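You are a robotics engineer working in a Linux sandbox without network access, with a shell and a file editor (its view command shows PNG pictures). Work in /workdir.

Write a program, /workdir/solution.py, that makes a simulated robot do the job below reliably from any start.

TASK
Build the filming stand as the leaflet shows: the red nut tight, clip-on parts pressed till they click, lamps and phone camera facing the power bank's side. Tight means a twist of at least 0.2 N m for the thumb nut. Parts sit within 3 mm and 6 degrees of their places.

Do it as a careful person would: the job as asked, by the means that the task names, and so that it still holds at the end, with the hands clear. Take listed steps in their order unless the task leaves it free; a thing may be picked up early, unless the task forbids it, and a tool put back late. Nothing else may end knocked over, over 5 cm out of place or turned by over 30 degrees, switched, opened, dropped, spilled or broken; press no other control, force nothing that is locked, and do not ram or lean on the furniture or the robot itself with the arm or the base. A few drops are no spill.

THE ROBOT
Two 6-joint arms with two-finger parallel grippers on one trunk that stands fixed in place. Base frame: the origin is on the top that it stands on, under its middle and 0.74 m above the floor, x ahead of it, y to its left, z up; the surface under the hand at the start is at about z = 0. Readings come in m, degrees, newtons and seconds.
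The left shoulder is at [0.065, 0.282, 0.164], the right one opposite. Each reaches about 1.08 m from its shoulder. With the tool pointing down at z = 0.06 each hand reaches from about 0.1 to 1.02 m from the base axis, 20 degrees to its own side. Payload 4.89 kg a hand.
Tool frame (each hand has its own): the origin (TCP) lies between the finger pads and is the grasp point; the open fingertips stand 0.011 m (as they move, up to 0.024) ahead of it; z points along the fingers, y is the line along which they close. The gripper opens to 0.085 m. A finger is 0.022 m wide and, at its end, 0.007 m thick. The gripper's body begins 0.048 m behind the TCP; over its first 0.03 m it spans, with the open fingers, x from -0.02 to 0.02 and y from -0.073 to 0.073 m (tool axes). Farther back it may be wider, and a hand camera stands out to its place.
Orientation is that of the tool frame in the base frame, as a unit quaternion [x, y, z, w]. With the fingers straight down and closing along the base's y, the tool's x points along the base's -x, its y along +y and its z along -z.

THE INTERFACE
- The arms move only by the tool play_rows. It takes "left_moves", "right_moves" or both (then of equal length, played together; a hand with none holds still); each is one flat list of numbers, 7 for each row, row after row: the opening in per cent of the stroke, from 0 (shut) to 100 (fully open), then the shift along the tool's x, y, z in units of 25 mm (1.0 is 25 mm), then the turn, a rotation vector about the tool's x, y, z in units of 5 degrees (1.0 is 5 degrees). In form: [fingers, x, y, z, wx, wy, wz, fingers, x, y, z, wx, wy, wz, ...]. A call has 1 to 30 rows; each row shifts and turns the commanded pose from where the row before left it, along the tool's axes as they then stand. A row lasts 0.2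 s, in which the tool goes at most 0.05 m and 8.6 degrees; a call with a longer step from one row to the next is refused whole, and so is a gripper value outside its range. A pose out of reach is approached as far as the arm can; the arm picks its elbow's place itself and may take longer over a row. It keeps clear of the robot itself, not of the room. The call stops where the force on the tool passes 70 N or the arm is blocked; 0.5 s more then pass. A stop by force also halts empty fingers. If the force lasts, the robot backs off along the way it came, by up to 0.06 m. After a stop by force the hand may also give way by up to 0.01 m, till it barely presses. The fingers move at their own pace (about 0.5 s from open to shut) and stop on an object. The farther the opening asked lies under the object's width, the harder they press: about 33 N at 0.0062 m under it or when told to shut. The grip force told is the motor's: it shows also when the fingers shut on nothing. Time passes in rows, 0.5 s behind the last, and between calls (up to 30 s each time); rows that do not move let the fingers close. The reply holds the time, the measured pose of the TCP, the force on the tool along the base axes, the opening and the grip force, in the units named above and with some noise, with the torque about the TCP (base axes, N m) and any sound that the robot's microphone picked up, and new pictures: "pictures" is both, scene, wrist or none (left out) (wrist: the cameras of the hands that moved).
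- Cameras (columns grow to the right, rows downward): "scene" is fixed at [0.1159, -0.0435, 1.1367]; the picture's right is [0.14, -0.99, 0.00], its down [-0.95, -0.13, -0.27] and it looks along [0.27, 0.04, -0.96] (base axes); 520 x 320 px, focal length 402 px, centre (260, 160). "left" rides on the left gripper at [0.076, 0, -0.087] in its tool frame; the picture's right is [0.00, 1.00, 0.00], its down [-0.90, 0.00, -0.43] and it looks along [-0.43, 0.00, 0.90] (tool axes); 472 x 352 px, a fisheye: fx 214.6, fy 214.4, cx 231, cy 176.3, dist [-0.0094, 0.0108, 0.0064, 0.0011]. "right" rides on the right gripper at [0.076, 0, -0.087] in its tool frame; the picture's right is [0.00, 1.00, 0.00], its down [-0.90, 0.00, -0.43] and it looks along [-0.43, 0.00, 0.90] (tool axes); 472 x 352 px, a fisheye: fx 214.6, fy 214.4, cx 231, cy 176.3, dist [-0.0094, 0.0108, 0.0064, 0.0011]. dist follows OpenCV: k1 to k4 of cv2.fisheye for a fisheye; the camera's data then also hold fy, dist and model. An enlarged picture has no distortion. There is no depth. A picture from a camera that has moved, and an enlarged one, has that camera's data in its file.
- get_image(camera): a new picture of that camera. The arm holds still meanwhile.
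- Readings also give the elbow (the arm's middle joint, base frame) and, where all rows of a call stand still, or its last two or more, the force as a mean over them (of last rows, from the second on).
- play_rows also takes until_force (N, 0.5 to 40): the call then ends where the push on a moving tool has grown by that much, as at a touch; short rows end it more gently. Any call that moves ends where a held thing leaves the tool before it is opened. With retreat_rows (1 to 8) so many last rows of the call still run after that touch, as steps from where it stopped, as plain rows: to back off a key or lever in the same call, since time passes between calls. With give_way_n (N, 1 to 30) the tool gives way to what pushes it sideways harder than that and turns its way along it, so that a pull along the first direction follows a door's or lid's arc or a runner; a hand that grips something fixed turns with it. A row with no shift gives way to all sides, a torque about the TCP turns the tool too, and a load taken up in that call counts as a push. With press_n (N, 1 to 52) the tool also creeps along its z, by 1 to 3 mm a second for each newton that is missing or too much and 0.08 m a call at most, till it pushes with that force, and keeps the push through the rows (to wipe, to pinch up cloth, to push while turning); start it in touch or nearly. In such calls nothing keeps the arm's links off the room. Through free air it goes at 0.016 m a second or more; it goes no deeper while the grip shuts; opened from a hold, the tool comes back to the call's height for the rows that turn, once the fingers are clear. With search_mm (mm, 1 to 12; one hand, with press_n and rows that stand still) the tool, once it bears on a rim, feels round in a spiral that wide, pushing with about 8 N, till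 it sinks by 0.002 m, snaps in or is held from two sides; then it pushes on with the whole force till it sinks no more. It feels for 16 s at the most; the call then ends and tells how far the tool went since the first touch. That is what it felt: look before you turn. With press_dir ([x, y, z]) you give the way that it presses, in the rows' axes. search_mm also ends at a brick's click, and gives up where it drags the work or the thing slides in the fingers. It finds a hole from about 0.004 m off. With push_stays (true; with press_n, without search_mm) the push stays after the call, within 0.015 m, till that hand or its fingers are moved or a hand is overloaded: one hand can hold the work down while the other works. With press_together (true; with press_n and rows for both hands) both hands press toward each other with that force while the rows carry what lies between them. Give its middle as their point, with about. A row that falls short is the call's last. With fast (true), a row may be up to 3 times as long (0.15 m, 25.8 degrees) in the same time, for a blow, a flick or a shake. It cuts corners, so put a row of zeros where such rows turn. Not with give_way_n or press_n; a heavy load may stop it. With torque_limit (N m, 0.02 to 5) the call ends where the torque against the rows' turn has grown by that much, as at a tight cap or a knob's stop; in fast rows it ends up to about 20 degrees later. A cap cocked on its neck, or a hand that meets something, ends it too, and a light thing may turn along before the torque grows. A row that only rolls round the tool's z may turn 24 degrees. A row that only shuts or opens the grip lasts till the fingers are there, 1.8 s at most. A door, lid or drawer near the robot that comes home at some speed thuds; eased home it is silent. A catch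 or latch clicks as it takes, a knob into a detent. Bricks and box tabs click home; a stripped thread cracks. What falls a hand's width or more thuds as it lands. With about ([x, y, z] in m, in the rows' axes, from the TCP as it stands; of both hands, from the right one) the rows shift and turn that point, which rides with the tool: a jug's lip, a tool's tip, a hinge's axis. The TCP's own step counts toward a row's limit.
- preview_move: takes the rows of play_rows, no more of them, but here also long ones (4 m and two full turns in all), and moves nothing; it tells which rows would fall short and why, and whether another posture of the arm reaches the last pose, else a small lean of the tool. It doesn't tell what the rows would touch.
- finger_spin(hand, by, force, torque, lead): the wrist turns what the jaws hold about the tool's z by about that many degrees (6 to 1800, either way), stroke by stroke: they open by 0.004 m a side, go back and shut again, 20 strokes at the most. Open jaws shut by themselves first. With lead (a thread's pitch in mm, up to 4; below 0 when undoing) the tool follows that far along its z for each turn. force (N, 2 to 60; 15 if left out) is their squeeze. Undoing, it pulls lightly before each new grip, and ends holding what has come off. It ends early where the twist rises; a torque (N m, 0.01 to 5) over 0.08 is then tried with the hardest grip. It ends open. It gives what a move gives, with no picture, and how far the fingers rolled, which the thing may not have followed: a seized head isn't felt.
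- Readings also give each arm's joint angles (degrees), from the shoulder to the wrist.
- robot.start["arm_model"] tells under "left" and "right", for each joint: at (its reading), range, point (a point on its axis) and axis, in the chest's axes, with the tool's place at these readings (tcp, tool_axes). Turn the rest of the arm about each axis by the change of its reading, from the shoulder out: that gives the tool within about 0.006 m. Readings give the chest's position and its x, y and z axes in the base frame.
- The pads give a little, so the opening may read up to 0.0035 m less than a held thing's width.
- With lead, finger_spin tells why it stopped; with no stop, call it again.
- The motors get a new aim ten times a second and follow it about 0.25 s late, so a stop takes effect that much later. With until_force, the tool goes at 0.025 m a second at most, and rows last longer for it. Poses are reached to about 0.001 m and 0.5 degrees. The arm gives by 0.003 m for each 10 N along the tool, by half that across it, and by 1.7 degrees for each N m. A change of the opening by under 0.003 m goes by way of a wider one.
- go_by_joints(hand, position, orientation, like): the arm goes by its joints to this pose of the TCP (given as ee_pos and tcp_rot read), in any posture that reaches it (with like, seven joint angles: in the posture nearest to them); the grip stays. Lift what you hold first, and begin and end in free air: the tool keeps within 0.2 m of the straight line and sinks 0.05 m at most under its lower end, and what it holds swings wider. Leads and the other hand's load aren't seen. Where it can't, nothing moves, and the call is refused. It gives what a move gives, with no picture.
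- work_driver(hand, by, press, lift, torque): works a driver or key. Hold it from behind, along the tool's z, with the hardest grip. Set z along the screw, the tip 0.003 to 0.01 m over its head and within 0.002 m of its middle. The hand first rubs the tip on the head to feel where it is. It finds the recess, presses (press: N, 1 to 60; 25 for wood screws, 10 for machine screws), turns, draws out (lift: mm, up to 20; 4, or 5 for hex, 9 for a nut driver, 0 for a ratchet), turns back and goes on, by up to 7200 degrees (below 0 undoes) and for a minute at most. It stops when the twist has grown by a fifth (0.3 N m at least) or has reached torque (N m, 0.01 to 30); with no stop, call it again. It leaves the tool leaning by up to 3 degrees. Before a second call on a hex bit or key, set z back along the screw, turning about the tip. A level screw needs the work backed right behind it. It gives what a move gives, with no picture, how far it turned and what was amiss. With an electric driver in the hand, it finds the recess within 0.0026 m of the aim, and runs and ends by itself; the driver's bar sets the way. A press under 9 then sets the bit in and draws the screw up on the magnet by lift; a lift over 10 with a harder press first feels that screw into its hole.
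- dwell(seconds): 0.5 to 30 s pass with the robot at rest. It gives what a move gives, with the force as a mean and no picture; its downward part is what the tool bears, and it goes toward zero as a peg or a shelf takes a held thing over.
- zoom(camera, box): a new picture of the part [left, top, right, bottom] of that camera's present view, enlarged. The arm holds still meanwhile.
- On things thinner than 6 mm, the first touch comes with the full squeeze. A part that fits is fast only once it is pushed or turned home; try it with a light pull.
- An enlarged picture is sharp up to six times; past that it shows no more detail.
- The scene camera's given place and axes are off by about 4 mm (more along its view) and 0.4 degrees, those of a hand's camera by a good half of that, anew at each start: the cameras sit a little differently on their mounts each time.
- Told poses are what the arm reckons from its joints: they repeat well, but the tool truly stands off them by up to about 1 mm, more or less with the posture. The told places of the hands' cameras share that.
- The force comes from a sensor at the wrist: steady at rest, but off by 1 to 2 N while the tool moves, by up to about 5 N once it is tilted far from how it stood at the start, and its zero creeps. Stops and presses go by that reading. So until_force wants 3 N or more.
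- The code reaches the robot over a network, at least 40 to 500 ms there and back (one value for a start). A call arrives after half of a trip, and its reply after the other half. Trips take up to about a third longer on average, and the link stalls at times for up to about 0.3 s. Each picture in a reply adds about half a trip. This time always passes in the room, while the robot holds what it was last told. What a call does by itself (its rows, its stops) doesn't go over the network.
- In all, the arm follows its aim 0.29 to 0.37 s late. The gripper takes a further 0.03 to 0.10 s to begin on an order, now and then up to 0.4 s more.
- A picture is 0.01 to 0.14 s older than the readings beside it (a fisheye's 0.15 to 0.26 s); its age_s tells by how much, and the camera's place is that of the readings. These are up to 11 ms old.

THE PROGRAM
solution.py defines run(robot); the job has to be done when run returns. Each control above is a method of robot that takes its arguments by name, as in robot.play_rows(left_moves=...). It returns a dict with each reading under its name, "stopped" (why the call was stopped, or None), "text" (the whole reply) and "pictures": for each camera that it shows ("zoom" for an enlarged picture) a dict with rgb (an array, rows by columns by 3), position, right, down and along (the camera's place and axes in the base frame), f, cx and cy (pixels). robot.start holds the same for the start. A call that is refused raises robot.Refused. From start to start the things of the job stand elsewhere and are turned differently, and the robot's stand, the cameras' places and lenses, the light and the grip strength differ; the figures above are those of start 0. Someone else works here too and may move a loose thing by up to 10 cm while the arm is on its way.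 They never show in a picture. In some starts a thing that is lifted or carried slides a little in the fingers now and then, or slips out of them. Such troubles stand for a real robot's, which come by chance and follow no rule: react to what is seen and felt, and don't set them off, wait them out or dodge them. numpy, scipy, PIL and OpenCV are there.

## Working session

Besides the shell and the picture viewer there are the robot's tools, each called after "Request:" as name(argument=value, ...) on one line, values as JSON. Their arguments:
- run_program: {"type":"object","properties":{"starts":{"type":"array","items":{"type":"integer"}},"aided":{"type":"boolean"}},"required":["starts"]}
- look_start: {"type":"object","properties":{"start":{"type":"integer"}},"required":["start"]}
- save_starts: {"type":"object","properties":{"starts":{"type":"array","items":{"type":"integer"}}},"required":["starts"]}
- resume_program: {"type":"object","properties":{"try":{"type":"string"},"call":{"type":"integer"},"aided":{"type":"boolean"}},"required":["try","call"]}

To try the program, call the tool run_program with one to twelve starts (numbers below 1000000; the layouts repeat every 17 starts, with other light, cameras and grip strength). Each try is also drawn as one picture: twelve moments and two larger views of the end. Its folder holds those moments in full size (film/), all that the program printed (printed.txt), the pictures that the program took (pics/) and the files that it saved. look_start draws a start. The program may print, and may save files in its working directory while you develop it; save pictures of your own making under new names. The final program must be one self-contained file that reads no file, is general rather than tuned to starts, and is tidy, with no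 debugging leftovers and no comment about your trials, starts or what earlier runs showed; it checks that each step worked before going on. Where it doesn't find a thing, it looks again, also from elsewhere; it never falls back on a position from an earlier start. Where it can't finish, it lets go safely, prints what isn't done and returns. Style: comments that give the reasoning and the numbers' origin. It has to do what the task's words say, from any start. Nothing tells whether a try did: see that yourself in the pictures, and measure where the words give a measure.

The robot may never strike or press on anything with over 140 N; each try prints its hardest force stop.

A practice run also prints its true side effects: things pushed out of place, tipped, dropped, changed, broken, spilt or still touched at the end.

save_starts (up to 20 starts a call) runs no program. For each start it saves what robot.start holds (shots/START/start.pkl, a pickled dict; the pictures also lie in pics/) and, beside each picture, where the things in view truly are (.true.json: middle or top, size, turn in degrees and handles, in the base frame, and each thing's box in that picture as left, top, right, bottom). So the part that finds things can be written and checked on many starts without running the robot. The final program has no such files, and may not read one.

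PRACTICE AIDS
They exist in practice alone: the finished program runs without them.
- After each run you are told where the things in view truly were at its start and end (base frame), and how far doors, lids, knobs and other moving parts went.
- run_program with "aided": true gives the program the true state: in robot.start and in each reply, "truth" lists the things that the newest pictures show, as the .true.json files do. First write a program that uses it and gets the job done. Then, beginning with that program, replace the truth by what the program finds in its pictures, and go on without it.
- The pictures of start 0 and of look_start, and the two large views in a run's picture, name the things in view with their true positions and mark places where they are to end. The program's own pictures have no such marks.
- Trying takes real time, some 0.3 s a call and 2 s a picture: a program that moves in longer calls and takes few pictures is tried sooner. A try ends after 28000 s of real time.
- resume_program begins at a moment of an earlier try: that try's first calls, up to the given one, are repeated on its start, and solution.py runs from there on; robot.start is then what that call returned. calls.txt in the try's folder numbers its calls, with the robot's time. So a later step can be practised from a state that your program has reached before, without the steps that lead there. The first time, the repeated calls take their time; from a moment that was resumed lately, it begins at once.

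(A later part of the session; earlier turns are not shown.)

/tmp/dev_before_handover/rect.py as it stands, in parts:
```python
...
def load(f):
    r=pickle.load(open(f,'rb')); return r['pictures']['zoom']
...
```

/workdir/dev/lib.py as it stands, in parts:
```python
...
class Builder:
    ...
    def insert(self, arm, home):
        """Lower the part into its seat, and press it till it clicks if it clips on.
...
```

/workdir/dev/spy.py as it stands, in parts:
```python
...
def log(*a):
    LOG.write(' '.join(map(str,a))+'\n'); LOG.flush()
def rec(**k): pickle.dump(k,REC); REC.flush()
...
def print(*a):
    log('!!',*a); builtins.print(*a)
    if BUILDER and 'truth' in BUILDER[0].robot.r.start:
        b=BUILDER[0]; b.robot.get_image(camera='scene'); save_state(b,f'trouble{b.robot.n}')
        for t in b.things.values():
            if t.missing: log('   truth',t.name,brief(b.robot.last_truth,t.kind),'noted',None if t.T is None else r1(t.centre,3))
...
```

```bash
cd /workdir; cat dev/q1_plan.py; sed -n 1,141p dev/p5_parts.py
```

```text
# ----------------------------------------------------------------------------
# Choosing a hand and a grip
# ----------------------------------------------------------------------------

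# For each part, the best first: the direction of the closing line (0: along the part's y),
# the width there and the place (x, y, the fingers' lowest height) of the grip, in mm. The
# heights leave 2 mm or more over the rim, rail or walls that stand round the mounted part.
GRIPS = {
    "power bank": [(0, 44, (x, 0, 9)) for x in (0, 15, -15)],
    "column": [(0, 36, (0, 0, 98)), (0, 20, (0, 0, 60))],
    "bar": [(0, 56, (x, 0, z)) for x, z in ((0, 1.5), (0, 3), (0, 4.5), (18, 1.5), (-18, 1.5))],
    "nut": [(0, 27, (0, 0, 4.5))],
    "microphone": [(0, 16, (0, 0, 42))],
    "cradle": [(0, 20, (x, 0, 14)) for x in (0, 14, -14)] + [(90, 72, (0, 0, 14))],
    "lamp": [(90, 54, (0, 0, 38)), (0, 26, (0, 0, 44))],
    "windshield": [(0, 32, (0, 0, 8))],
    "blue filter": [(0, 3, (0, 0, 53))],
    "orange filter": [(0, 3, (0, 0, 53))],
    "phone": [(0, 8, (x, 0, 36)) for x in (0, 16, -16)],
}
# In how many turns about its z a part is the same; the round ones are tried every 30 degrees.
TURNS = {"power bank": 2, "column": 4, "nut": 12, "microphone": 12, "cradle": 2, "windshield": 12,
         "blue filter": 2, "orange filter": 2}
REVERSIBLE = ("nut", "blue filter", "orange filter")  # the same upside down
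WELL_BACK = 0.12  # this far behind their grips, two hands that share a part are free of each other
STAND_OFF = 0.07  # this far behind the grip, the hand's camera looks straight at the part
LIFT = 0.03       # takes a part out of the block's 18 mm deep slots


def opened(width):
    """The opening for a part of this width: 6 mm a side to spare, many times a close look's
    error; half of that at the bar, which may lie askew with one edge on the table."""
    return width + (0.006 if width > 0.055 else 0.012)


class Grip:
    """A way to hold a part. G is the tool's pose in the part's frame; only a firm grip serves to mount it."""

    def __init__(self, G, width, cost, firm):
        self.G, self.width, self.cost, self.firm = G, width, cost, firm

    def fits(self, shape):
        """Whether nothing but the pads touches the part."""
        return shape_gap(shape, inv(self.G), gripper(round(self.width / MM) + 3)[1]) > MM


@functools.cache
def grips(kind):
    """The firm grips on a part, the plainest first."""
    found = []
    for rank, (heading, width, place) in enumerate(GRIPS[kind]):
        for flip, tilt in itertools.product((0,) if kind in TURNS else (0, 180), range(-90, 91, 15)):
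            # The grip's place is 8 mm up the pads; tilted, their 11 mm wide corner hangs lowest.
            middle = (np.array(place) + (0, 0, 8 * np.cos(tilt * DEG) + 11 * abs(np.sin(tilt * DEG)))) * MM
            G = tool_down(middle, (heading + flip) * DEG, tilt * DEG) @ pose((0, 0, 8 * MM - fingertip(width * MM)))
            found.append(Grip(G, width * MM, rank + abs(tilt) / 15, True))
    return sorted((grip for grip in found if grip.fits(SHAPES[kind])), key=lambda grip: grip.cost)


def pinches(thing):
    """Grips from above on a part as it lies, the surest first. Their cost
    weighs the part's leverage on the pads against the length that these touch."""
    skin = thing.shape.skin(0.0015)
    middle, up, found = skin.mean(0), thing.T[2, :3], []
    height = apply(thing.T, middle)[2] - max(apply(thing.T, skin)[:, 2].min(), 0)  # over what it lies on
    for axis, angle, way in itertools.product(range(3), np.arange(0, 360, 15) * DEG, (1, -1)):
        y, z = way * np.eye(3)[axis], np.cos(angle) * np.eye(3)[axis - 1] + np.sin(angle) * np.eye(3)[axis - 2]
        if abs(up @ y) > 0.75 or up @ z > -0.45:
            continue
        R = np.array([np.cross(y, z), y, z]).T
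        local = (skin - middle) @ R
        for side, back in itertools.product((0, 0.009, -0.009, 0.018, -0.018, 0.03, -0.03), (0, 0.005, 0.011, 0.02)):
            between_pads = local[abs(local[:, 0] - side) < 0.011]
            if not len(between_pads):
                continue
            # The fingertips go 10 mm past the part's middle, or till their corners nearly touch the ground.
            reach = abs(between_pads[:, 1]).max() + 0.0135
            floor = height + side * (up @ R[:, 0]) - abs(up @ R)[:2] @ (0.011, reach)
            tip = min(0.01, (floor - 0.3 * MM) / -(up @ z)) - back
            held = between_pads[(between_pads[:, 2] < tip) & (between_pads[:, 2] > tip - 0.0375)]
            if not len(held):
                continue
            low, high = held[:, 1].min(), held[:, 1].max()
            faces = [held[abs(held[:, 1] - level) < 0.6 * MM][:, ::2] for level in (low, high)]
            start, end = np.max([face.min(0) for face in faces], axis=0), np.min([face.max(0) for face in faces], axis=0)
            length, bite = np.linalg.norm(end - start), tip - start[1]
            if 0.002 < high - low < STROKE - 0.008 and (end - start).min() > -MM and length > 0.005 and bite > 0.002:
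                G = pose(middle + R @ (side, (low + high) / 2, tip - fingertip(high - low)), Rotation.from_matrix(R).as_rotvec())
                cost = (np.linalg.norm(start + end) / 2 + 0.015) / length + 0.004 / bite + 2 * abs(up @ y) + 1 + up @ z
                found.append(Grip(G, high - low, cost, False))
    return sorted((grip for grip in found if grip.fits(thing.shape)), key=lambda grip: grip.cost)


def likenesses(thing, T):
    """The poses in which a thing looks and fits as it does at T."""
    count = TURNS.get(thing.kind, 1)
    poses = [T @ flat(0, 0, 0, 2 * np.pi * k / count) for k in range(count)]
    if thing.kind in REVERSIBLE:
        poses += [S @ pose(2 * thing.shape.centre, (np.pi, 0, 0)) for S in poses]
    return poses


def backed(T, by):
    return T @ pose((0, 0, -by))


def access(room, arm, thing, T, G, width, lift):
    """The least gap round the hand when it comes to the thing at T (or leaves it) along
    the fingers, and when it lifts it (or lowers it) by so much. G is the tool's pose on it."""
    at, others, least = T @ G, room.standing(thing), 0.01
    if at[2, 2] > 0.4:
        return -1.0
    stages = [(backed(at, d), opened(width), others + [(thing.shape, T)]) for d in (0, STAND_OFF, 0.015, 0.04)]
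    stages += [(raised(at, h), width, others) for h in (0, lift, lift / 2)]
    for tool, opening, things in stages:
        least = min(least, room.gap(arm, Posture(arm, tool, opening), things))
        if least < 0.8 * MM:
            return -1.0
    # From there the part has to get away, straight up or back along the fingers.
    ways = [[move(raised(at, lift), d) for d in (0.03, 0.06)] for move in (raised, backed)]
    free = any(all(room.gap(arm, Posture(arm, tool, width, thing, inv(G)), others) > 0.002 for tool in way) for way in ways)
    return least if free else -1.0


def berths(room, arm, thing, T, G, width, lift, alike=True):
    """T and those of the poses like it at which the hand has access to the thing, as (effort, pose, joints).
    Room round the fingers counts most, then a posture well within the joints' ranges."""
    found = []
    for S in likenesses(thing, T) if alike else [T]:
        gap = access(room, arm, thing, S, G, width, lift)
        if gap > 0:
            q = arm.linkage.joints(S @ G)
            found.append((abs(q[5]) / 2 + 1.5 * abs(q[0]) - gap / MM, S, q))
    return found


def roomy(room, arm, tool, width):
    """Whether the robot's body and the other arm leave room for a grip with the tool at this pose."""
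    postures = [Posture(arm, backed(tool, d), opened(width)) for d in (0, STAND_OFF)]
    return room.has_room(arm, postures) and room.allows(arm, tool)


def plans(room, thing, source, choices, onward):
    """Ways to take a thing from a pose with one of the chosen grips, the best first: (arm, grip, its
    pose at the source, at the goal). onward(arm, G, width) gives the berths at the goal."""
    known = {}

    def has_room(arm, grip, T):
        key = arm, grip, T.tobytes()
        if key not in known:
            known[key] = roomy(room, arm, T @ grip.G, grip.width)
        return known[key]

    for _, group in itertools.groupby(choices, key=lambda grip: grip.cost):
        found = []
        for grip, arm in itertools.product(group, room.arms.values()):
            starts = berths(room, arm, thing, source, grip.G, grip.width, LIFT, grip.firm)
            ends = onward(arm, grip.G, grip.width) if starts else []
            found += [(a + b + np.abs(qa - qb).max(), arm, grip, A, B)
                      for (a, A, qa), (b, B, qb) in itertools.product(starts, ends)]
        for _, arm, grip, A, B in sorted(found, key=lambda plan: plan[0]):
            if has_room(arm, grip, A) and has_room(arm, grip, B):
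                known[arm, grip, A.tobytes()] = False  # each way to grip it is given once
                yield arm, grip, A, B


def free_spots(room, thing, keep_clear, rest=np.eye(4)):
    """Poses on the open table for a thing that stands as in the rest pose, the
    roomiest first. keep_clear holds points that will be taken later."""
    points = np.vstack([keep_clear] + [t.points for t in room.things.values() if not t.missing and t is not thing])
    points = points[::3] * (1, 1, 0) + (0, 0, 0.002)
    found = []
    for x, y in itertools.product(np.arange(0.24, 0.57, 0.04), np.arange(-0.44, 0.45, 0.04)):
        for yaw in np.arange(0, 360 / (TURNS.get(thing.kind, 1) if rest[2, 2] > 0.9 else 1), 45):
            T = flat(x, y, 0, yaw * DEG) @ rest
            found.append((shape_gap(thing.shape, T, points, within=0.09) - 0.03 * np.hypot(x - 0.42, y), T))
    return [T for merit, T in sorted(found, key=lambda pair: -pair[0]) if merit > 0.01]


def shoves(room, thing):
    """Ways to push a part with the shut fingertips to where it has more room: (arm, the tool's pose behind it, the shift)."""
    others, points, found = room.standing(thing), thing.points, []
    shadow = np.vstack([apply(T, shape.skin(0.01)) for shape, T in others + POST[:1]])[:, :2]
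    for angle, length in itertools.product(np.arange(0, 360, 15) * DEG, (0.05, 0.09)):
        way = np.array([np.cos(angle), np.sin(angle), 0])
        end = points[::5, :2] + length * way[:2]
        if (end > (0.12, -0.5)).all() and (end < (0.6, 0.5)).all():
            blocked = any(shape_gap(shape, T, points + way * s * length + (0, 0, 0.004), within=MM) < -MM
                          for shape, T in others for s in (0.2, 0.5, 1))
            bases = min(np.linalg.norm(end - arm.linkage.base[:2], axis=1).min() - 0.14 for arm in room.arms.values())
            found.append((min(cdist(end, shadow).min(), bases, 0.04) - 0.05 * length - blocked, way, length))
    for _, way, length in sorted(found, key=lambda shove: -shove[0])[:16]:
        for tilt, yaw, arm in itertools.product((0, 30, -30, 55, -55), range(0, 180, 30), room.arms.values()):
            at = tool_down((*thing.centre[:2], 0), np.arctan2(*way[1::-1]) + yaw * DEG, tilt * DEG) @ pose((0, 0, -fingertip(0)))
            at = raised(at, points[:, 2].min() + 0.7 * MM - apply(at, gripper(0)[1])[:, 2].min())
            behind = (moved(at, -way * d) for d in np.arange(0.01, 0.2, 0.004))
            start = next(T for T in behind if shape_gap(gripper(0)[0], T, points, within=0.004) > 0.003)
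            stages = [(backed(start, d), others + [(thing.shape, thing.T)]) for d in (0, 0.02, STAND_OFF)]
            stages += [(backed(moved(start, way * s * length), d), others) for s, d in ((0.5, 0), (1, 0), (1, 0.03))]
            if all(room.gap(arm, Posture(arm, T, 0), things) > 0.8 * MM for T, things in stages):
                yield arm, start, way * length
                break


def hands_gap(A, a, B, b):
    """The gap between two grippers at these poses and openings; their cameras count as balls."""
    (shape_a, points_a), (shape_b, points_b) = gripper(round(a / MM)), gripper(round(b / MM))
    cameras = np.linalg.norm(apply(A, (0.08, 0, -0.1)) - apply(B, (0.08, 0, -0.1))) - 0.07
    return min(cameras, shape_gap(shape_a, A, apply(B, points_b), within=0.01), shape_gap(shape_b, B, apply(A, points_a), within=0.01))


def meetings(room, arm, thing, G, width, H, width_there):
    """Poses in mid-air at which this hand can hold a thing at G and the other one at H, the lowest and easiest first."""
    other, things, dice, found = room.other(arm), room.standing(thing), np.random.default_rng(2), []
    for turn, at in zip(Rotation.random(1500, dice).as_rotvec(), dice.uniform((0.25, -0.3, 0.08), (0.56, 0.3, 0.4), (1500, 3))):
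        T = pose(at, turn) @ pose(-thing.shape.centre)
        if max((T @ G)[2, 2], (T @ H)[2, 2]) < 0.4:
            a = arm.linkage.joints(T @ G)
            b = None if a is None else other.linkage.joints(T @ H)
            if b is not None:  # A wrist that is nearly stretched out turns fast.
                found.append((10 * at[2] + sum(np.cos(q[4]) ** 4 + abs(q[5]) / 4 for q in (a, b)), T))
    for _, T in sorted(found, key=lambda pair: pair[0]):
        givers = [Posture(arm, backed(T @ G, d), opened(width), thing if d == 0 else None, inv(G)) for d in (0, WELL_BACK)]
        takers = [Posture(other, backed(T @ H, d), opened(width_there), thing if d == 0 else None, inv(H)) for d in (0, WELL_BACK)]
        if all(room.gap(one, posture, things) > TRAVEL_GAP + 0.005 for one, pair in ((arm, givers), (other, takers)) for posture in pair):
            gaps = [ball_gap(a[0].balls, part) for a, b in ((givers, takers), (takers, givers)) for part in (b[0].links, b[1].balls)]
            if min(gaps) > 2 * ARM_GAP:
                yield T


def relays(room, arm, thing, G, width, serves):
    """Ways for the other hand to take over a thing that this one holds at G, with a firm grip that serves:
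    (that grip, the thing's pose at the meeting, the pose like that one to which the grip applies)."""
    for grip in grips(thing.kind):
        for like in likenesses(thing, np.eye(4)):
            H = like @ grip.G
            stages = [(G, width, backed(H, d), opened(grip.width)) for d in (0, 0.02, 0.045, STAND_OFF)]
            stages += [(backed(G, d), opened(width), H, grip.width) for d in (0, 0.02, 0.045)]
            if all(hands_gap(*stage) > 2 * MM for stage in stages):
                if not serves(grip):
                    break
                for T in itertools.islice(meetings(room, arm, thing, G, width, H, grip.width), 3):
                    yield grip, T, T @ like


# ----------------------------------------------------------------------------
# The kit. Sizes are in mm, measured in close-ups of the parts. Each part's frame
# has z up from its underside and its front (the power bank's side) towards -y.
# ----------------------------------------------------------------------------

def both_sides(x0, x1, *rest):
    return [box(-x1, -x0, *rest), box(x0, x1, *rest)]


SHAPES = {
    "foot": Shape([box(-85, 85, -68, 68, 0, 16, "dark", 1.0)]
                  + frame(0, 30, (16.7, 16.7), (10.6, 10.6), 16, 40, "dark")
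                  + frame(0, -36, (51, 27), (47.1, 23.2), 16, 23, "dark"), spacing=2.5),
    "power bank": Shape([box(-46, 46, -22, 22, 0, 22, "yellow", 2.0), box(-29, 29, -3.5, 3.5, 21, 22.05, "dark")]),
    "column": Shape([box(-18, 18, -18, 18, 106, 110, "metal", 0.4), box(-6.9, 6.9, -6.9, 6.9, 110, 117.5, "metal", 1.2),
                     disc(0, 0, 3.8, 117.5, 126.3, "pale"), disc(0, 0, 3.8, 126.3, 128, "pale", 2.7),
                     box(-10, 10, -10, 10, 0, 106, "pale", 0.8)]),
    "bar": Shape(both_sides(7.3, 150, -28, 28, 0, 8, "dark", 0.4)
                 + [box(-7.3, 7.3, -28, 6.7, 0, 8, "dark", 0.4), box(-7.3, 7.3, 21.3, 28, 0, 8, "dark", 0.4),
                    box(-20, 20, -20, -14, 8, 18, "bright", 1.2), disc(60, 15, 4, 8, 19, "bright")]
                 + both_sides(114, 130, -2, 6, 8, 18, "bright", 1.2), spacing=2.0),
    "nut": Shape([disc(0, 0, 13.15, 0, 10.8, "red")], [bore(0, 0, 4.1, 10.8), bore(0, 0, 4.1, 0, -1)], 1.0),
    "cradle": Shape([box(-36, 36, -10, 10, 10, 15, "dark"), box(-36, 36, -10, -4.3, 15, 31, "dark"),
                     box(-36, 36, 4.3, 10, 15, 31, "dark")] + frame(0, 0, (36, 10), (20.3, 3.3), 0, 10, "dark")),
    "microphone": Shape([disc(0, 0, 12.8, 0, 12.6, "dark"), disc(0, 0, 7.85, 12.6, 56, "pale"),
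                         disc(0, 0, 7.95, 56, 73, "dark"), disc(0, 0, 7.95, 73, 75, "dark", 6)], spacing=1.2),
    "lamp": Shape([box(-17, 17, -13, 13, 0, 12, "dark"), box(-27, 27, -13, 13, 12, 66, "dark"),
                   box(-27, 27, -20.6, -13, 12, 16.5, "dark"), box(-23, 23, -13.05, -12, 17, 63, "bright")]
                  + both_sides(23.7, 27, -17.2, -13, 16.5, 60.3, "dark")
                  + both_sides(19.1, 27, -20.6, -17.2, 16.5, 60.3, "dark")),
    "windshield": Shape([disc(0, 0, 16, 0, 24, "green")] + dome(16, 24, "green"), [bore(0, 0, 9, 0, -1)], 1.2),
    "blue filter": Shape([box(-23, 23, -1.5, 1.5, 0, 68, "blue", 0.5)]),
    "orange filter": Shape([box(-23, 23, -1.5, 1.5, 0, 68, "orange", 0.5)]),
    "phone": Shape([box(-68, 68, -4, 4, 0, 66, "purple", 1.5), box(-63, 63, 3, 4.05, 5, 61, "glass"),
                    box(-55, -46, -4.05, -3, 46.5, 55.5, "glass"), box(-42, -33, -4.05, -3, 46.5, 55.5, "glass")]),
    "block": Shape([box(-120, 120, -50, 50, 0, 10, "wood")]
                   + frame(-35, 29, (75, 11), (68.7, 4.8), 10, 26, "wood")
                   + frame(-79.5, -31, (30.5, 8), (24, 2.3), 10, 26, "wood")
                   + frame(2.5, -31, (30.5, 8), (24, 2.3), 10, 26, "wood")
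                   + frame(91.5, 0, (19, 19), (11, 11), 10, 28, "wood"), spacing=3.0),
    "bar rest": Shape(both_sides(84, 96, -35, 35, 0, 12, "wood") + [box(-84, 84, -6, 6, 0, 6, "wood")], spacing=2.0),
    # The leaflet leans; the two finished stands printed at its foot serve to find it.
    "leaflet": Shape([box(25, 179, 36, 62, -3, 0.3, "ink", 0), box(59, 145, 10, 74, -3, 0.3, "ink", 0),
                      box(-141, -60, 52, 72, -3, 0.05, "ink"), box(-125, -80, 15, 29, -3, 0.05, "ink"),
                      box(-210, 210, 0, 322, -3, 0, "pale"), box(-200, 200, 30, 310, -20, -3, "pale")], spacing=4.0),
}

# How things stand at the start, where that isn't simply upright on the table. The block's
# floor is 10 mm up. The bar lies on its 12 mm high rest, or with one edge on it.
THIN = ("phone", "blue filter", "orange filter")  # these can't stand by themselves
RESTS = {"leaflet": [pose(turn=(55 * DEG, 0, 0))], **{name: [flat(0, 0, 0.01)] for name in THIN},
         "bar": [flat(0, 0, 0.011)] + [pose((0, 0, 0.008), (roll * DEG, 0, 0)) for roll in (-15, 15)]}

# The leaflet's steps in order: the part, its host, its place on that, how deep the two engage,
# and whether it clips on. Bank and column are one step; the column would be in the hand's way.
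# Left and right are as the leaflet shows them, from the power bank's side.
Step = collections.namedtuple("Step", "host place depth clips")
STEPS = {name: Step(host, np.array(place) * MM, depth * MM, clips) for name, host, place, depth, clips in (
    ("power bank", "foot", (0, -36, 16), 7, False),
    ("column", "foot", (0, 30, 16), 24, True),
    ("bar", "column", (0, -14, 110), 18, False),
    ("nut", "bar", (0, 14, 8), 10, False),
    ("cradle", "bar", (0, -17, 8), 10, True),
    ("microphone", "bar", (60, 15, 8), 12, True),
    ("left lamp", "bar", (-122, 2, 8), 10, True),
    ("right lamp", "bar", (122, 2, 8), 10, True),
    ("windshield", "microphone", (0, 0, 51), 24, True),
    ("blue filter", "left lamp", (0, -15.1, 16.5), 50, False),
    ("orange filter", "right lamp", (0, -15.1, 16.5), 50, False),
    ("phone", "cradle", (0, 0, 15), 16, False))}
NAMES = ["leaflet", "foot", "block", "bar rest", *STEPS]

# The robot's middle post with its plate, and the pole that leans back from it
POST = [(Shape([disc(0, 0, 48, 0, 90, "dark"), box(-115, 75, -28, 28, 88, 112, "dark")]), np.eye(4)),
        (Shape([disc(0, 0, 18, 0, 950, "dark")]), pose((-0.004, 0, 0.1), (0, -13.2 * DEG, 0)))]

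STROKE = 0.085


def fingertip(opening):
    """How far the fingertips stand ahead of the TCP: 11 mm when open, more as
    the 57.5 mm links, 37 mm out and 44 mm forward when open, swing in."""
    out = 0.037 - (STROKE - opening) / 2
    return 0.011 + np.sqrt(0.0575 ** 2 - out ** 2) - 0.044


@functools.cache
def gripper(width):
    """The gripper at an opening in whole mm (tool frame, from pictures by the
    other hand): its shape, and points on it to test for collisions."""
    y, tip = width / 2, fingertip(width * MM) / MM
    finger = [(11, y, y + 7.5, tip - 37.5, tip), (8, y + 7.5, y + 13.5, tip - 38, tip - 6),
              (15, y + 1, y + 22, tip - 52, tip - 37.5), (12, y + 18, y + 33, tip - 60, tip - 42),
              (12, (y + 18 + 52) / 2, (y + 33 + 69) / 2, -72, tip - 56), (12, 42, 69, -92, -64),
              (20, (y + 7) / 2, max(y + 10, 21), -66, tip - 50)]
    fingers = [box(-x, x, *sorted((way * a, way * b)), z0, z1, "dark")
               for x, a, b, z0, z1 in finger for way in (-1, 1)]
    body = [box(-20, 20, -24, 24, -66, -48, "dark"), box(-20, 20, -42, 42, -97, -66, "dark"),
            disc(0, 0, 38, -165, -95, "dark"), box(-56, -30, -15, 15, -123, -82, "dark")]
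    camera = [box(38, 70, -5, 5, -126, -100, "dark"), box(62, 100, -15, 15, -118, -82, "dark")]
    points = np.vstack([Shape(fingers[:4]).skin(0.005), Shape(fingers[4:] + body + camera).skin(0.014)])
    return Shape(fingers + body), points


def kind_of(name):
    return "lamp" if name.endswith("lamp") else name


@functools.cache
def assembly(base, *names):
    """The shape of a thing with these parts mounted on it, in the leaflet's order."""
    if not names:
        return SHAPES[kind_of(base)]
    places, solids = {base: np.zeros(3)}, []
    for name in names:
        places[name] = places[STEPS[name].host] + STEPS[name].place
    for name, place in places.items():
        solids += [dict(s, lo=s["lo"] + place, hi=s["hi"] + place) for s in SHAPES[kind_of(name)].solids]
    return Shape(solids, spacing=2.0)


class Thing:
    """Something on the table, if wanted as one with these parts on it. T is where it was last
    seen or put, missing whether it has to be looked for, host the thing that it is mounted on."""

    def __init__(self, name, *mounted):
        self.name, self.kind = name, kind_of(name)
        self.shape = assembly(name, *mounted)
        self.skin = self.shape.skin(0.006)
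        self.T = self.host = None
        self.missing = True

    @property
    def points(self):
        return apply(self.T, self.skin)

    @property
    def centre(self):
        return apply(self.T, self.shape.centre)
```

```bash
cd /workdir; python3 - <<'E' | head -c 5000
import sys,pickle; sys.path.insert(0,'dev')
import numpy as np
f=open('runs/027_start72/rec.pkl','rb')
while True:
    try: r=pickle.load(f)
    except EOFError: break
    if r['kind']=='move' and 98<=r['n']<=141:
        print(r['n'],r['hand'][0],round(r['t'],1),np.round(np.array(r['pos'])*1000,1),np.round(r['F'],1),round(r['w']*1000,1),r['stopped'] and r['stopped'][:70],r['heard'],len(r['rows'] or [])//7)
E
```

```text
98 l 132.3 [261.3 308.  162. ] [ 0.5 -0.5  0.5] 48.3 None None 4
99 l 133.4 [261.3 308.  162. ] [ 0.  -0.6  0.7] 48.3 None None 1
100 l 135.1 [260.2 307.4 161.4] [ 0.3 -0.5  1.1] 48.3 None None 4
101 l 138.0 [259.7 307.8 121.1] [-0.7  0.4  0.3] 48.3 None None 4
102 l 139.4 [259.7 307.8 121.1] [-0.9  0.6  0.6] 48.3 None None 1
103 l 141.5 [259.7 307.8 121.3] [-0.4  0.4  1.4] 35.8 None None 1
104 l 142.6 [259.7 307.8 121.3] [-0.2  0.5  1.5] 35.8 None None 1
105 l 145.3 [259.8 307.8 150.5] [ 0.2 -0.5 -0.4] 7.7 None None 9
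108 l 151.2 [217.3 272.2 266.7] [ 0.1  1.2 -0.8] 7.7 None None 20
109 l 152.4 [217.3 272.2 266.7] [ 0.2  1.  -0.7] 7.7 None None 1
112 l 157.4 [287.7 260.  265.9] [-0.3  0.1 -0.2] 7.7 None None 17
113 l 158.9 [287.7 260.  265.9] [-0.5  0.4  0. ] 7.7 None None 1
116 l 166.5 [286.2 332.3 266.1] [-0.5 -0.7  0.7] 7.7 None None 30
117 l 171.2 [287.  355.7 265.8] [-0.1 -0.9 -0.2] 7.7 None None 17
118 l 172.3 [287.  355.7 265.8] [-0.  -0.8 -0.1] 7.7 None None 1
121 l 186.2 [501.6 170.9 215.2] [ 0.2  0.7 -0.1] 7.7 None None 30
122 l 187.3 [501.5 170.9 215.2] [0.1 1.  0.1] 7.7 None None 1
125 l 193.9 [585.4 125.  213.4] [ 0.2  0.3 -0.5] 7.7 None None 25
126 l 195.3 [585.4 125.  213.4] [-0.   0.1 -0.4] 7.7 None None 1
129 l 202.9 [585.  197.2 213.6] [-0.6 -0.6 -0.9] 7.7 None None 30
130 l 206.6 [584.1 219.7 214.2] [-0.4 -1.  -0.3] 7.7 None None 14
131 l 208.2 [584.1 219.7 214. ] [ 0.1 -0.6 -0.5] 7.7 None None 1
135 r 217.8 [ 482.5 -430.5  449.8] [-0.4 -0.3  0.4] 56.3 None None 7
137 l 227.0 [147.2 143.2 647.8] [-0.8  0.3 -0.5] 7.0 None None 27
138 l 228.1 [147.2 143.2 647.8] [-0.4  0.  -0.8] 7.0 None None 1
140 r 235.7 [192.2 318.3 273.1] [ 0.  -0.4 -0.3] 56.3 stopped in row 30 (left hand): the held thing left the tool; the comma thud 30
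```

```bash
cd /workdir; for s in 78; do echo "--- $s"; awk '/== cradle/{p=1} p' runs/027_start$s/log.txt | cut -c1-250 | head -n 120 | head -c 15000; done
```

```text
--- 78
== cradle call 278 1398s clicks 1
   #279 preview r row 7: the arm would meet the other arm; short by 0.021 m and 8.0 degr
   #284 preview r row 8: the arm would meet the other arm; short by 0.015 m and 6.0 degr
   #285 preview r row 8: the arm would meet the other arm; short by 0.015 m and 6.0 degr
  look21 cradle: [0.2, -1.3, 0.1] [0.0, 0.0, 0.1] score 0.89 sup 0.83 seen 0.80 f1012
  picked cradle right tilt 0/0 firm #295 w20.2 F[-0.1, -0.2, -0.5]
  look22 cradle held: [-0.1, 0.1, -0.0] [0.0, 0.0, -0.0] score 0.71 sup 0.49 seen 0.85 f711
  look23 cradle held: [0.2, 0.1, -1.6] [-0.0, -0.4, 0.1] score 0.82 sup 0.68 seen 0.85 f711
  look24 bar+: [-0.8, 0.5, 0.3] [-0.8, 0.1, -0.6] score 0.85 sup 0.84 seen 0.46 f1169
   #316 t570 r {'until_force': 3.5} p[222.2, -2.1, 179.1] F[0.6, -0.5, 0.0] M[0.0, 0.06, 0.0] w20.2 stopped in row 5: touch 
   #331 t597 r  p[222.2, -2.4, 172.1] F[0.1, -2.1, 1.8] M[0.19, -0.05, 0.0] w20.2  ['snap']
  inserted: off [0.1, -0.3, -1.1] [0.2, -0.1, -0.3]
  look25 cradle: [-0.1, -0.3, 0.1] [0.2, -0.0, -0.3] score 0.91 sup 0.79 seen 0.75 f1002
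== microphone call 336 1522s clicks 2
   #337 preview l row 3: the arm would meet the other arm; short by 0.022 m and 2.0 degr
   #339 preview l row 4: the arm would meet the other arm; short by 0.018 m and 2.0 degr
   #346 preview l row 30: the arm would meet the robot's body; short by 0.029 m and 0.0 
   #347 preview l row 30: the arm would meet the robot's body; short by 0.029 m and 0.0 
   #348 preview l row 30: the arm would meet the robot's body; short by 0.029 m and 0.0 
   #349 preview l row 30: the arm would meet the robot's body; short by 0.028 m and 0.0 
   #350 preview l row 30: the arm would meet the robot's body; short by 0.029 m and 0.0 
   #351 preview l row 30: the arm would meet the robot's body; short by 0.029 m and 0.0 
   #352 preview l row 30: the arm would meet the robot's body; short by 0.029 m and 0.0 
   #353 preview l row 30: the arm would meet the robot's body; short by 0.029 m and 0.0 
   #354 preview l row 30: the arm would meet the robot's body; short by 0.029 m and 0.0 
   #355 preview l row 30: the arm would meet the robot's body; short by 0.028 m and 0.0 
   #356 preview l row 30: the arm would meet the robot's body; short by 0.029 m and 0.0 
   #357 preview l row 30: the arm would meet the robot's body; short by 0.029 m and 0.0 
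   #358 preview l row 30: the arm would meet the robot's body; short by 0.028 m and 0.0 
   #359 preview l row 30: the arm would meet the robot's body; short by 0.029 m and 0.0 
   #360 preview l row 30: the arm would meet the robot's body; short by 0.029 m and 0.0 
   #361 preview l row 30: the arm would meet the robot's body; short by 0.029 m and 0.0 
   #362 preview l row 30: the arm would meet the robot's body; short by 0.029 m and 0.0 
   #363 preview l row 30: the arm would meet the robot's body; short by 0.029 m and 0.0 
   #364 preview l row 30: the arm would meet the robot's body; short by 0.029 m and 0.0 
   #365 preview l row 30: the arm would meet the robot's body; short by 0.029 m and 0.0 
   #366 preview l row 11: the arm would meet the other arm; short by 0.028 m and 4.0 deg
   #371 preview l row 13: the arm would meet the robot's body; short by 0.025 m and 0.0 
   #379 preview l row 30: the arm would meet the robot's body; short by 0.02 m and 0.0 d
   #380 preview l row 30: the arm would meet the robot's body; short by 0.02 m and 0.0 d
   #381 preview l row 30: the arm would meet the robot's body; short by 0.02 m and 0.0 d
   #382 preview l row 30: the arm would meet the robot's body; short by 0.02 m and 0.0 d
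   #383 preview l row 30: the arm would meet the robot's body; short by 0.02 m and 0.0 d
   #384 preview l row 30: the arm would meet the robot's body; short by 0.02 m and 0.0 d
   #385 preview l row 30: the arm would meet the robot's body; short by 0.02 m and 0.0 d
   #386 preview l row 30: the arm would meet the robot's body; short by 0.02 m and 0.0 d
   #387 preview l row 30: the arm would meet the robot's body; short by 0.02 m and 0.0 d
   #388 preview l row 30: the arm would meet the robot's body; short by 0.022 m and 0.0 
   #389 preview l row 30: the arm would meet the robot's body; short by 0.02 m and 0.0 d
   #390 preview l row 30: the arm would meet the robot's body; short by 0.02 m and 0.0 d
   #391 preview l row 30: the arm would meet the robot's body; short by 0.02 m and 0.0 d
   #392 preview l row 30: the arm would meet the robot's body; short by 0.02 m and 0.0 d
   #393 preview l row 30: the arm would meet the robot's body; short by 0.02 m and 0.0 d
   #394 preview l row 30: the arm would meet the robot's body; short by 0.02 m and 0.0 d
   #395 preview l row 30: the arm would meet the robot's body; short by 0.02 m and 0.0 d
   #396 preview l row 30: the arm would meet the robot's body; short by 0.02 m and 0.0 d
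   #399 preview l row 30: the arm would meet the robot's body; short by 0.02 m and 0.0 d
   #400 preview l row 30: the arm would meet the robot's body; short by 0.02 m and 0.0 d
   #401 preview l row 30: the arm would meet the robot's body; short by 0.02 m and 0.0 d
   #402 preview l row 30: the arm would meet the robot's body; short by 0.02 m and 0.0 d
   #403 preview l row 30: the arm would meet the robot's body; short by 0.02 m and 0.0 d
   #404 preview l row 30: the arm would meet the robot's body; short by 0.02 m and 0.0 d
   #405 preview l row 30: the arm would meet the robot's body; short by 0.02 m and 0.0 d
   #406 preview l row 30: the arm would meet the robot's body; short by 0.02 m and 0.0 d
   #407 preview l row 30: the arm would meet the robot's body; short by 0.02 m and 0.0 d
   #408 preview l row 30: the arm would meet the robot's body; short by 0.02 m and 0.0 d
   #409 preview l row 30: the arm would meet the robot's body; short by 0.02 m and 0.0 d
   #410 preview l row 30: the arm would meet the robot's body; short by 0.02 m and 0.0 d
   #411 preview l row 30: the arm would meet the robot's body; short by 0.02 m and 0.0 d
   #412 preview l row 30: the arm would meet the robot's body; short by 0.02 m and 0.0 d
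   #413 preview l row 30: the arm would meet the robot's body; short by 0.02 m and 0.0 d
   #414 preview l row 30: the arm would meet the robot's body; short by 0.02 m and 0.0 d
   #415 preview l row 30: the arm would meet the robot's body; short by 0.02 m and 0.0 d
   #416 preview l row 30: the arm would meet the robot's body; short by 0.02 m and 0.0 d
   #424 preview l row 30: the arm would meet the robot's body; short by 0.015 m and 0.0 
   #425 preview l row 30: the arm would meet the robot's body; short by 0.015 m and 0.0 
   #429 preview l row 30: the arm would meet the robot's body; short by 0.015 m and 0.0 
   #430 preview l row 30: the arm would meet the robot's body; short by 0.015 m and 0.0 
   #431 preview l row 30: the arm would meet the robot's body; short by 0.015 m and 0.0 
   #432 preview l row 30: the arm would meet the robot's body; short by 0.015 m and 0.0 
   #433 preview l row 30: the arm would meet the robot's body; short by 0.015 m and 0.0 
   #434 preview l row 30: the arm would meet the robot's body; short by 0.015 m and 0.0 
   #435 preview l row 30: the arm would meet the robot's body; short by 0.015 m and 0.0 
   #436 preview l row 30: the arm would meet the robot's body; short by 0.015 m and 0.0 
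   #437 preview l row 30: the arm would meet the robot's body; short by 0.015 m and 0.0 
   #438 preview l row 30: the arm would meet the robot's body; short by 0.015 m and 0.0 
   #439 preview l row 30: the arm would meet the robot's body; short by 0.016 m and 0.0 
   #440 preview l row 30: the arm would meet the robot's body; short by 0.015 m and 0.0 
   #441 preview l row 30: the arm would meet the robot's body; short by 0.015 m and 0.0 
   #442 preview l row 30: the arm would meet the robot's body; short by 0.015 m and 0.0 
   #443 preview l row 30: the arm would meet the robot's body; short by 0.018 m and 0.0 
   #444 preview l row 30: the arm would meet the robot's body; short by 0.015 m and 0.0 
   #445 preview l row 30: the arm would meet the robot's body; short by 0.015 m and 0.0 
   #446 preview l row 30: the arm would meet the robot's body; short by 0.015 m and 0.0 
   #447 preview l row 30: the arm would meet the robot's body; short by 0.015 m and 0.0 
   #448 preview l row 30: the arm would meet the robot's body; short by 0.015 m and 0.0 
   #449 preview l row 30: the arm would meet the robot's body; short by 0.015 m and 0.0 
   #450 preview l row 30: the arm would meet the robot's body; short by 0.015 m and 0.0 
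   #453 preview l row 30: the arm would meet the robot's body; short by 0.015 m and 0.0 
   #454 preview l row 30: the arm would meet the robot's body; short by 0.015 m and 0.0 
   #455 preview l row 30: the arm would meet the robot's body; short by 0.015 m and 0.0 
   #456 preview l row 30: the arm would meet the robot's body; short by 0.015 m and 0.0 
   #457 preview l row 30: the arm would meet the robot's body; short by 0.015 m and 0.0 
   #458 preview l row 30: the arm would meet the robot's body; short by 0.015 m and 0.0 
   #459 preview l row 30: the arm would meet the robot's body; short by 0.015 m and 0.0 
   #460 preview l row 30: the arm would meet the robot's body; short by 0.015 m and 0.0 
   #461 preview l row 30: the arm would meet the robot's body; short by 0.015 m and 0.0 
   #462 preview l row 30: the arm would meet the robot's body; short by 0.015 m and 0.0 
   #463 preview l row 30: the arm would meet the robot's body; short by 0.015 m and 0.0 
   #464 preview l row 30: the arm would meet the robot's body; short by 0.015 m and 0.0 
   #465 preview l row 30: the arm would meet the robot's body; short by 0.015 m and 0.0 
   #466 preview l row 30: the arm would meet the robot's body; short by 0.015 m and 0.0 
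   #467 preview l row 30: the arm would meet the robot's body; short by 0.015 m and 0.0 
   #468 preview l row 30: the arm would meet the robot's body; short by 0.015 m and 0.0 
   #469 preview l row 30: the arm would meet the robot's body; short by 0.016 m and 0.0 
   #470 preview l row 30: the arm would meet the robot's body; short by 0.015 m and 0.0 
   #471 preview l row 30: the arm would meet the robot's body; short by 0.015 m and 0.0 
   #472 preview l row 30: the arm would meet the robot's body; short by 0.015 m and 0.0 
   #473 preview l row 30: the arm would meet the robot's body; short by 0.018 m and 0.0 
   #474 preview l row 30: the arm would meet the robot's body; short by 0.015 m and 0.0 
```

```bash
cd /workdir; cat > dev/lg.sh <<'E'
#!/bin/bash
# lg.sh run_start [from-regex] [lines]: the log without previews
awk -v pat="${2:-.}" '$0~pat{p=1} p' /workdir/runs/$1/log.txt | grep -v ' preview ' | sed -e "s/{'until_force': \([0-9.]*\)}/uf\1/" -e 's/stopped in row/row/' -e 's/, /,/g' | cut -c1-${W:-200} | head -n ${3:-60} | head -c 12000
E
chmod +x dev/lg.sh; dev/lg.sh 027_start78 '== microphone' 110
```

```text
== microphone call 336 1522s clicks 2
  look26 microphone: [-0.2,-0.6,0.2] [0.0,0.0,0.0] score 0.74 sup 0.65 seen 1.00 f1176
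  picked microphone left tilt 15/15 pinch #727 w15.5 F[0.2,0.6,1.0]
   #736 t895 l  p[134.3,-320.8,126.8] F[0.1,0.6,1.0] M[-0.05,-0.02,0.03] w0.0 row 7: the held thing left the tool 
!! Trying again: the microphone slipped out of the fingers.
   truth microphone [([0.195,-0.336,0.011],41.0,'tilt',95,[-0.005,0.027])] noted [0.125,-0.33,0.12]
  spot microphone [[0.03,0.04],[1.15,0.78]] 3v True [0.208,-0.352,0.011] yaw -145 lean 95 truth [([0.208,-0.352,0.011],127.0,'tilt',95,[-0.008,0.03])]
  spot microphone [[-0.04,-0.03],[1.35,0.75]] 6v True [0.208,-0.352,0.011] yaw -145 lean 94 truth [([0.208,-0.352,0.011],127.0,'tilt',95,[-0.008,0.03])]
  look27 microphone: [-0.2,0.3,0.0] [0.2,-0.2,-0.0] score 0.79 sup 0.77 seen 1.00 f1091
!! Trying again: the microphone stands otherwise than was planned for.
  look28 microphone: [0.1,0.1,0.1] [0.0,0.0,-0.0] score 0.80 sup 0.77 seen 1.00 f1107
  picked microphone left tilt 105/10 pinch #790 w15.5 F[-0.3,0.3,1.4]
  put down False 792
  hand over... 792
  look29 microphone held: [-0.2,0.0,-0.0] [-0.0,-0.0,-0.0] score 0.77 sup 0.74 seen 0.74 f843
  look30 microphone held: [0.1,-0.0,-1.4] [-0.0,0.7,-0.0] score 0.80 sup 0.63 seen 0.74 f843
  look31 microphone held: [-0.0,0.0,-0.0] [0.0,-0.0,-0.0] score 0.79 sup 0.74 seen 0.74 f843
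  look32 microphone held: [0.4,0.0,-1.4] [0.0,0.6,0.0] score 0.83 sup 0.68 seen 0.74 f843
  look33 microphone held: [-0.3,-0.1,-0.1] [0.0,0.0,0.0] score 0.73 sup 0.66 seen 0.37 f1417
  picked microphone right tilt 30/70 firm #812 w15.8 F[0.6,-2.6,-0.3]
  handed True 816
  look34 microphone held: [-0.1,0.0,-0.0] [0.0,0.0,-0.0] score 0.62 sup 0.54 seen 0.37 f1371
  look35 microphone held: [-5.2,0.0,-5.0] [-0.0,-5.5,-0.0] score 0.63 sup 0.58 seen 0.68 f1371
  look36 bar+: [0.9,0.0,0.4] [0.5,-0.1,-0.0] score 0.85 sup 0.84 seen 0.58 f1392
   #845 t1130 r  p[294.6,-21.9,203.3] F[2.7,-1.3,3.4] M[0.08,0.11,-0.05] w15.5  ['snap']
  inserted: off [-0.8,0.1,-0.7] [-0.0,-0.4,-0.4]
  look37 microphone: [0.4,0.2,-0.0] [0.1,-0.4,0.0] score 0.65 sup 0.59 seen 0.48 f1400
== left lamp call 850 2284s clicks 3
  look38 left lamp: [-0.2,-0.4,0.2] [0.0,0.0,1.0] score 0.86 sup 0.83 seen 0.94 f1190
  picked left lamp left tilt 0/0 firm #866 w54.0 F[0.2,1.3,0.7]
  look39 left lamp held: [-0.2,0.1,-0.1] [-0.0,0.0,0.0] score 0.66 sup 0.58 seen 0.81 f740
  look40 left lamp held: [1.2,0.1,-0.3] [-0.1,2.1,0.1] score 0.78 sup 0.70 seen 0.68 f740
  look41 bar+: [-0.5,0.8,-0.0] [-0.1,-0.2,0.0] score 0.80 sup 0.79 seen 0.53 f1200
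   #894 t1223 l  p[140.5,90.7,192.1] F[0.7,0.4,4.6] M[-0.04,0.2,0.04] w54.0  ['snap']
   #895 t1224 l  p[140.3,91.8,191.8] F[0.1,-0.1,0.2] M[-0.14,0.18,-0.04] w54.0  ['pop']
  inserted: off [-0.7,0.6,-1.8] [-0.0,0.1,0.1]
  press column 898
   #917 t1265 l  p[241.8,21.0,171.0] F[-0.8,1.3,5.8] M[-0.18,-0.04,-0.01] w0.0  ['snap']
  look42 left lamp: [0.2,-0.3,-0.4] [0.3,-0.7,0.5] score 0.78 sup 0.55 seen 0.50 f570
== right lamp call 921 2463s clicks 4
  look43 right lamp: [-0.4,-0.1,0.4] [0.0,0.0,-0.0] score 0.82 sup 0.75 seen 0.90 f1172
  picked right lamp right tilt 0/0 firm #937 w54.0 F[0.0,-1.0,-0.1]
  look44 right lamp held: [0.0,-0.1,0.0] [-0.0,-0.0,-0.0] score 0.38 sup 0.30 seen 0.90 f736
  look45 right lamp held: [1.8,-0.0,-6.3] [0.0,5.1,-0.0] score 0.43 sup 0.39 seen 0.86 f736
  look46 right lamp held: [0.0,-0.1,0.0] [0.0,-0.0,0.0] score 0.38 sup 0.29 seen 0.90 f736
  look47 right lamp held: [-3.8,0.0,-3.2] [0.0,-6.7,0.0] score 0.43 sup 0.26 seen 0.90 f736
  look48 right lamp held: [0.0,-0.1,-0.0] [-0.0,-0.0,-0.0] score 0.40 sup 0.31 seen 0.90 f736
  look49 right lamp held: [-3.7,-0.0,-3.2] [-0.0,-6.6,-0.0] score 0.45 sup 0.33 seen 0.90 f736
  look50 bar+: [-0.5,-1.3,0.0] [0.1,0.0,-0.2] score 0.75 sup 0.68 seen 0.61 f1102
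   #961 t1346 r  p[326.9,-66.1,210.9] F[1.3,-1.2,4.6] M[-0.1,0.36,-0.01] w54.0  ['snap']
   #962 t1348 r  p[327.3,-65.9,210.8] F[0.7,-3.6,5.5] M[-0.05,0.32,0.18] w54.0  ['pop']
   #965 t1352 r uf3.5 p[327.5,-66.2,210.4] F[-0.1,-0.6,0.7] M[-0.04,0.07,0.01] w54.0 row 4: touch 
   #984 t1384 r uf3.5 p[327.6,-65.2,210.7] F[-0.4,-1.9,0.8] M[0.06,0.29,0.18] w54.0 row 4: touch 
   #1004 t1418 r uf3.5 p[327.2,-66.0,210.3] F[-0.5,-0.5,0.1] M[0.09,0.05,0.03] w54.0 row 4: touch 
   #1023 t1449 r uf3.5 p[328.5,-67.3,209.2] F[0.2,-0.5,0.6] M[0.36,0.0,-0.07] w54.0 row 4: touch 
   #1038 t1474 r uf3.5 p[326.5,-65.3,210.8] F[2.3,-0.2,0.2] M[0.06,-0.33,-0.2] w54.0 row 4: touch 
   #1058 t1508 r uf3.5 p[328.9,-65.7,209.7] F[0.0,-1.2,0.4] M[0.12,-0.08,-0.01] w54.0 row 5: touch 
   #1075 t1536 r uf3.5 p[325.6,-66.4,210.6] F[2.7,-1.2,-0.1] M[0.04,-0.32,-0.12] w54.0 row 3: touch 
   #1092 t1564 r uf3.5 p[326.3,-68.1,209.7] F[0.9,0.0,-1.4] M[-0.03,-0.44,-0.14] w54.0 row 5: touch 
   #1110 t1594 r uf3.5 p[328.0,-64.5,210.3] F[2.0,-1.9,0.6] M[-0.25,-0.36,-0.02] w54.0 row 6: touch 
   #1127 t1622 r uf3.5 p[328.5,-67.2,208.9] F[0.7,-1.3,0.3] M[-0.18,-0.01,0.07] w54.0 row 4: touch 
   #1147 t1657 r uf3.5 p[325.9,-65.1,210.8] F[2.0,-2.5,-0.2] M[-0.32,-0.26,0.05] w54.0 row 6: touch 
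   #1163 t1684 r uf3.5 p[328.8,-63.7,210.1] F[0.2,-4.1,0.9] M[-0.19,-0.4,0.21] w54.0 row 5: touch 
   #1181 t1714 r uf3.5 p[325.5,-67.6,209.9] F[1.4,-2.3,-0.3] M[-0.17,-0.47,-0.03] w54.0 row 5: touch 
  inserted: off [-0.3,0.8,38.9] [0.7,1.2,0.3]
!! Trying again: the right lamp stopped 14 mm short of its seat.
   #1203 t1750 r uf10 p[344.4,-47.6,233.9] F[1.7,-2.3,3.7] M[-0.42,-0.47,0.0] w54.0 row 9: touch 
!! Trying again: the right arm fell short by 5 mm (row 9 (right hand): the force on the tool changed by as much as was asked; the commanded pose now lies on the row's line,as far along as the tool got
   #1214 t1769 r uf10 p[398.5,-203.3,101.9] F[-0.7,-0.7,-0.9] M[0.08,-0.09,-0.01] w0.0 row 16: the held thing left the tool 
!! Trying again: the right lamp slipped out of the fingers.
   truth right lamp [([0.351,-0.197,0.029],179.0,'tilt',97,[0.008,0.051]),([0.595,-0.202,0.026],179.0,'tilt',97,[0.005,0.048])] noted [0.396,-0.201,0.076]
  spot right lamp [[0.36,0.18],[1.02,0.5]] 3v True [0.351,-0.195,0.028] yaw 178 lean 90 truth [([0.351,-0.197,0.029],179.0,'tilt',97,[0.008,0.051]),([0.595,-0.202,0.026],179.0,'tilt',97,[0.005,0.048])
  spot right lamp [[0.25,0.18],[1.06,0.47]] 6v True [0.351,-0.196,0.03] yaw 180 lean 90 truth [([0.351,-0.197,0.029],179.0,'tilt',97,[0.008,0.051]),([0.595,-0.202,0.026],179.0,'tilt',97,[0.005,0.048])
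  look51 right lamp: [-1.5,-0.4,0.8] [-0.0,1.4,0.0] score 0.66 sup 0.53 seen 1.00 f1150
  picked right lamp right tilt 30/60 firm #1252 w54.0 F[0.5,-2.7,1.0]
Traceback (most recent call last):
  File "solution.py",line 2576,in run
    _run(b.robot); log('END',b.robot.n,f'{time.time()-T0:.0f}s clicks',b.clicks())
    ~~~~^^^^^^^^^
  File "solution.py",line 2421,in run
    task()
    ~~~~^^
  File "solution.py",line 2403,in build
    self.mount(self.things[name])
    ~~~~~~~~~~^^^^^^^^^^^^^^^^^^^
  File "solution.py",line 2528,in g
    r=f(self,*a,**k)
  File "solution.py",line 2374,in mount
    self.persist(thing,action)
    ~~~~~~~~~~~~^^^^^^^^^^^^^^^
  File "solution.py",line 2361,in persist
    if action():
       ~~~~~~^^
  File "solution.py",line 2372,in action
    return self.install(arm) or self.regrip(arm)
           ~~~~~~~~~~~~^^^^^
  File "solution.py",line 2330,in install
    home = self.offer(arm,inv(self.seat(thing)) @ S)
  File "solution.py",line 2198,in offer
    self.room.travel(arm,T,then=[raised(home(),depth),home()])
    ~~~~~~~~~~~~~~~~^^^^^^^^^^^^^^^^^^^^^^^^^^^^^^^^^^^^^^^^^^^^^^
  File "solution.py",line 1190,in travel
    self.descend(arm,path)
    ~~~~~~~~~~~~^^^^^^^^^^^
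  File "solution.py",line 1201,in descend
    arm.go(path[:-1] + [between(path[-1],path[-2],0.08 / drop)],step=CARRY,settle=1)
    ~~~~~~^^^^^^^^^^^^^^^^^^^^^^^^^^^^^^^^^^^^^^^^^^^^^^^^^^^^^^^^^^^^^^^^^^^^^^^^^^^^^^
  File "solution.py",line 892,in go
    stopped = self.follow(poses,step,settle,**options)
  File "solution.py",line 872,in follow
```

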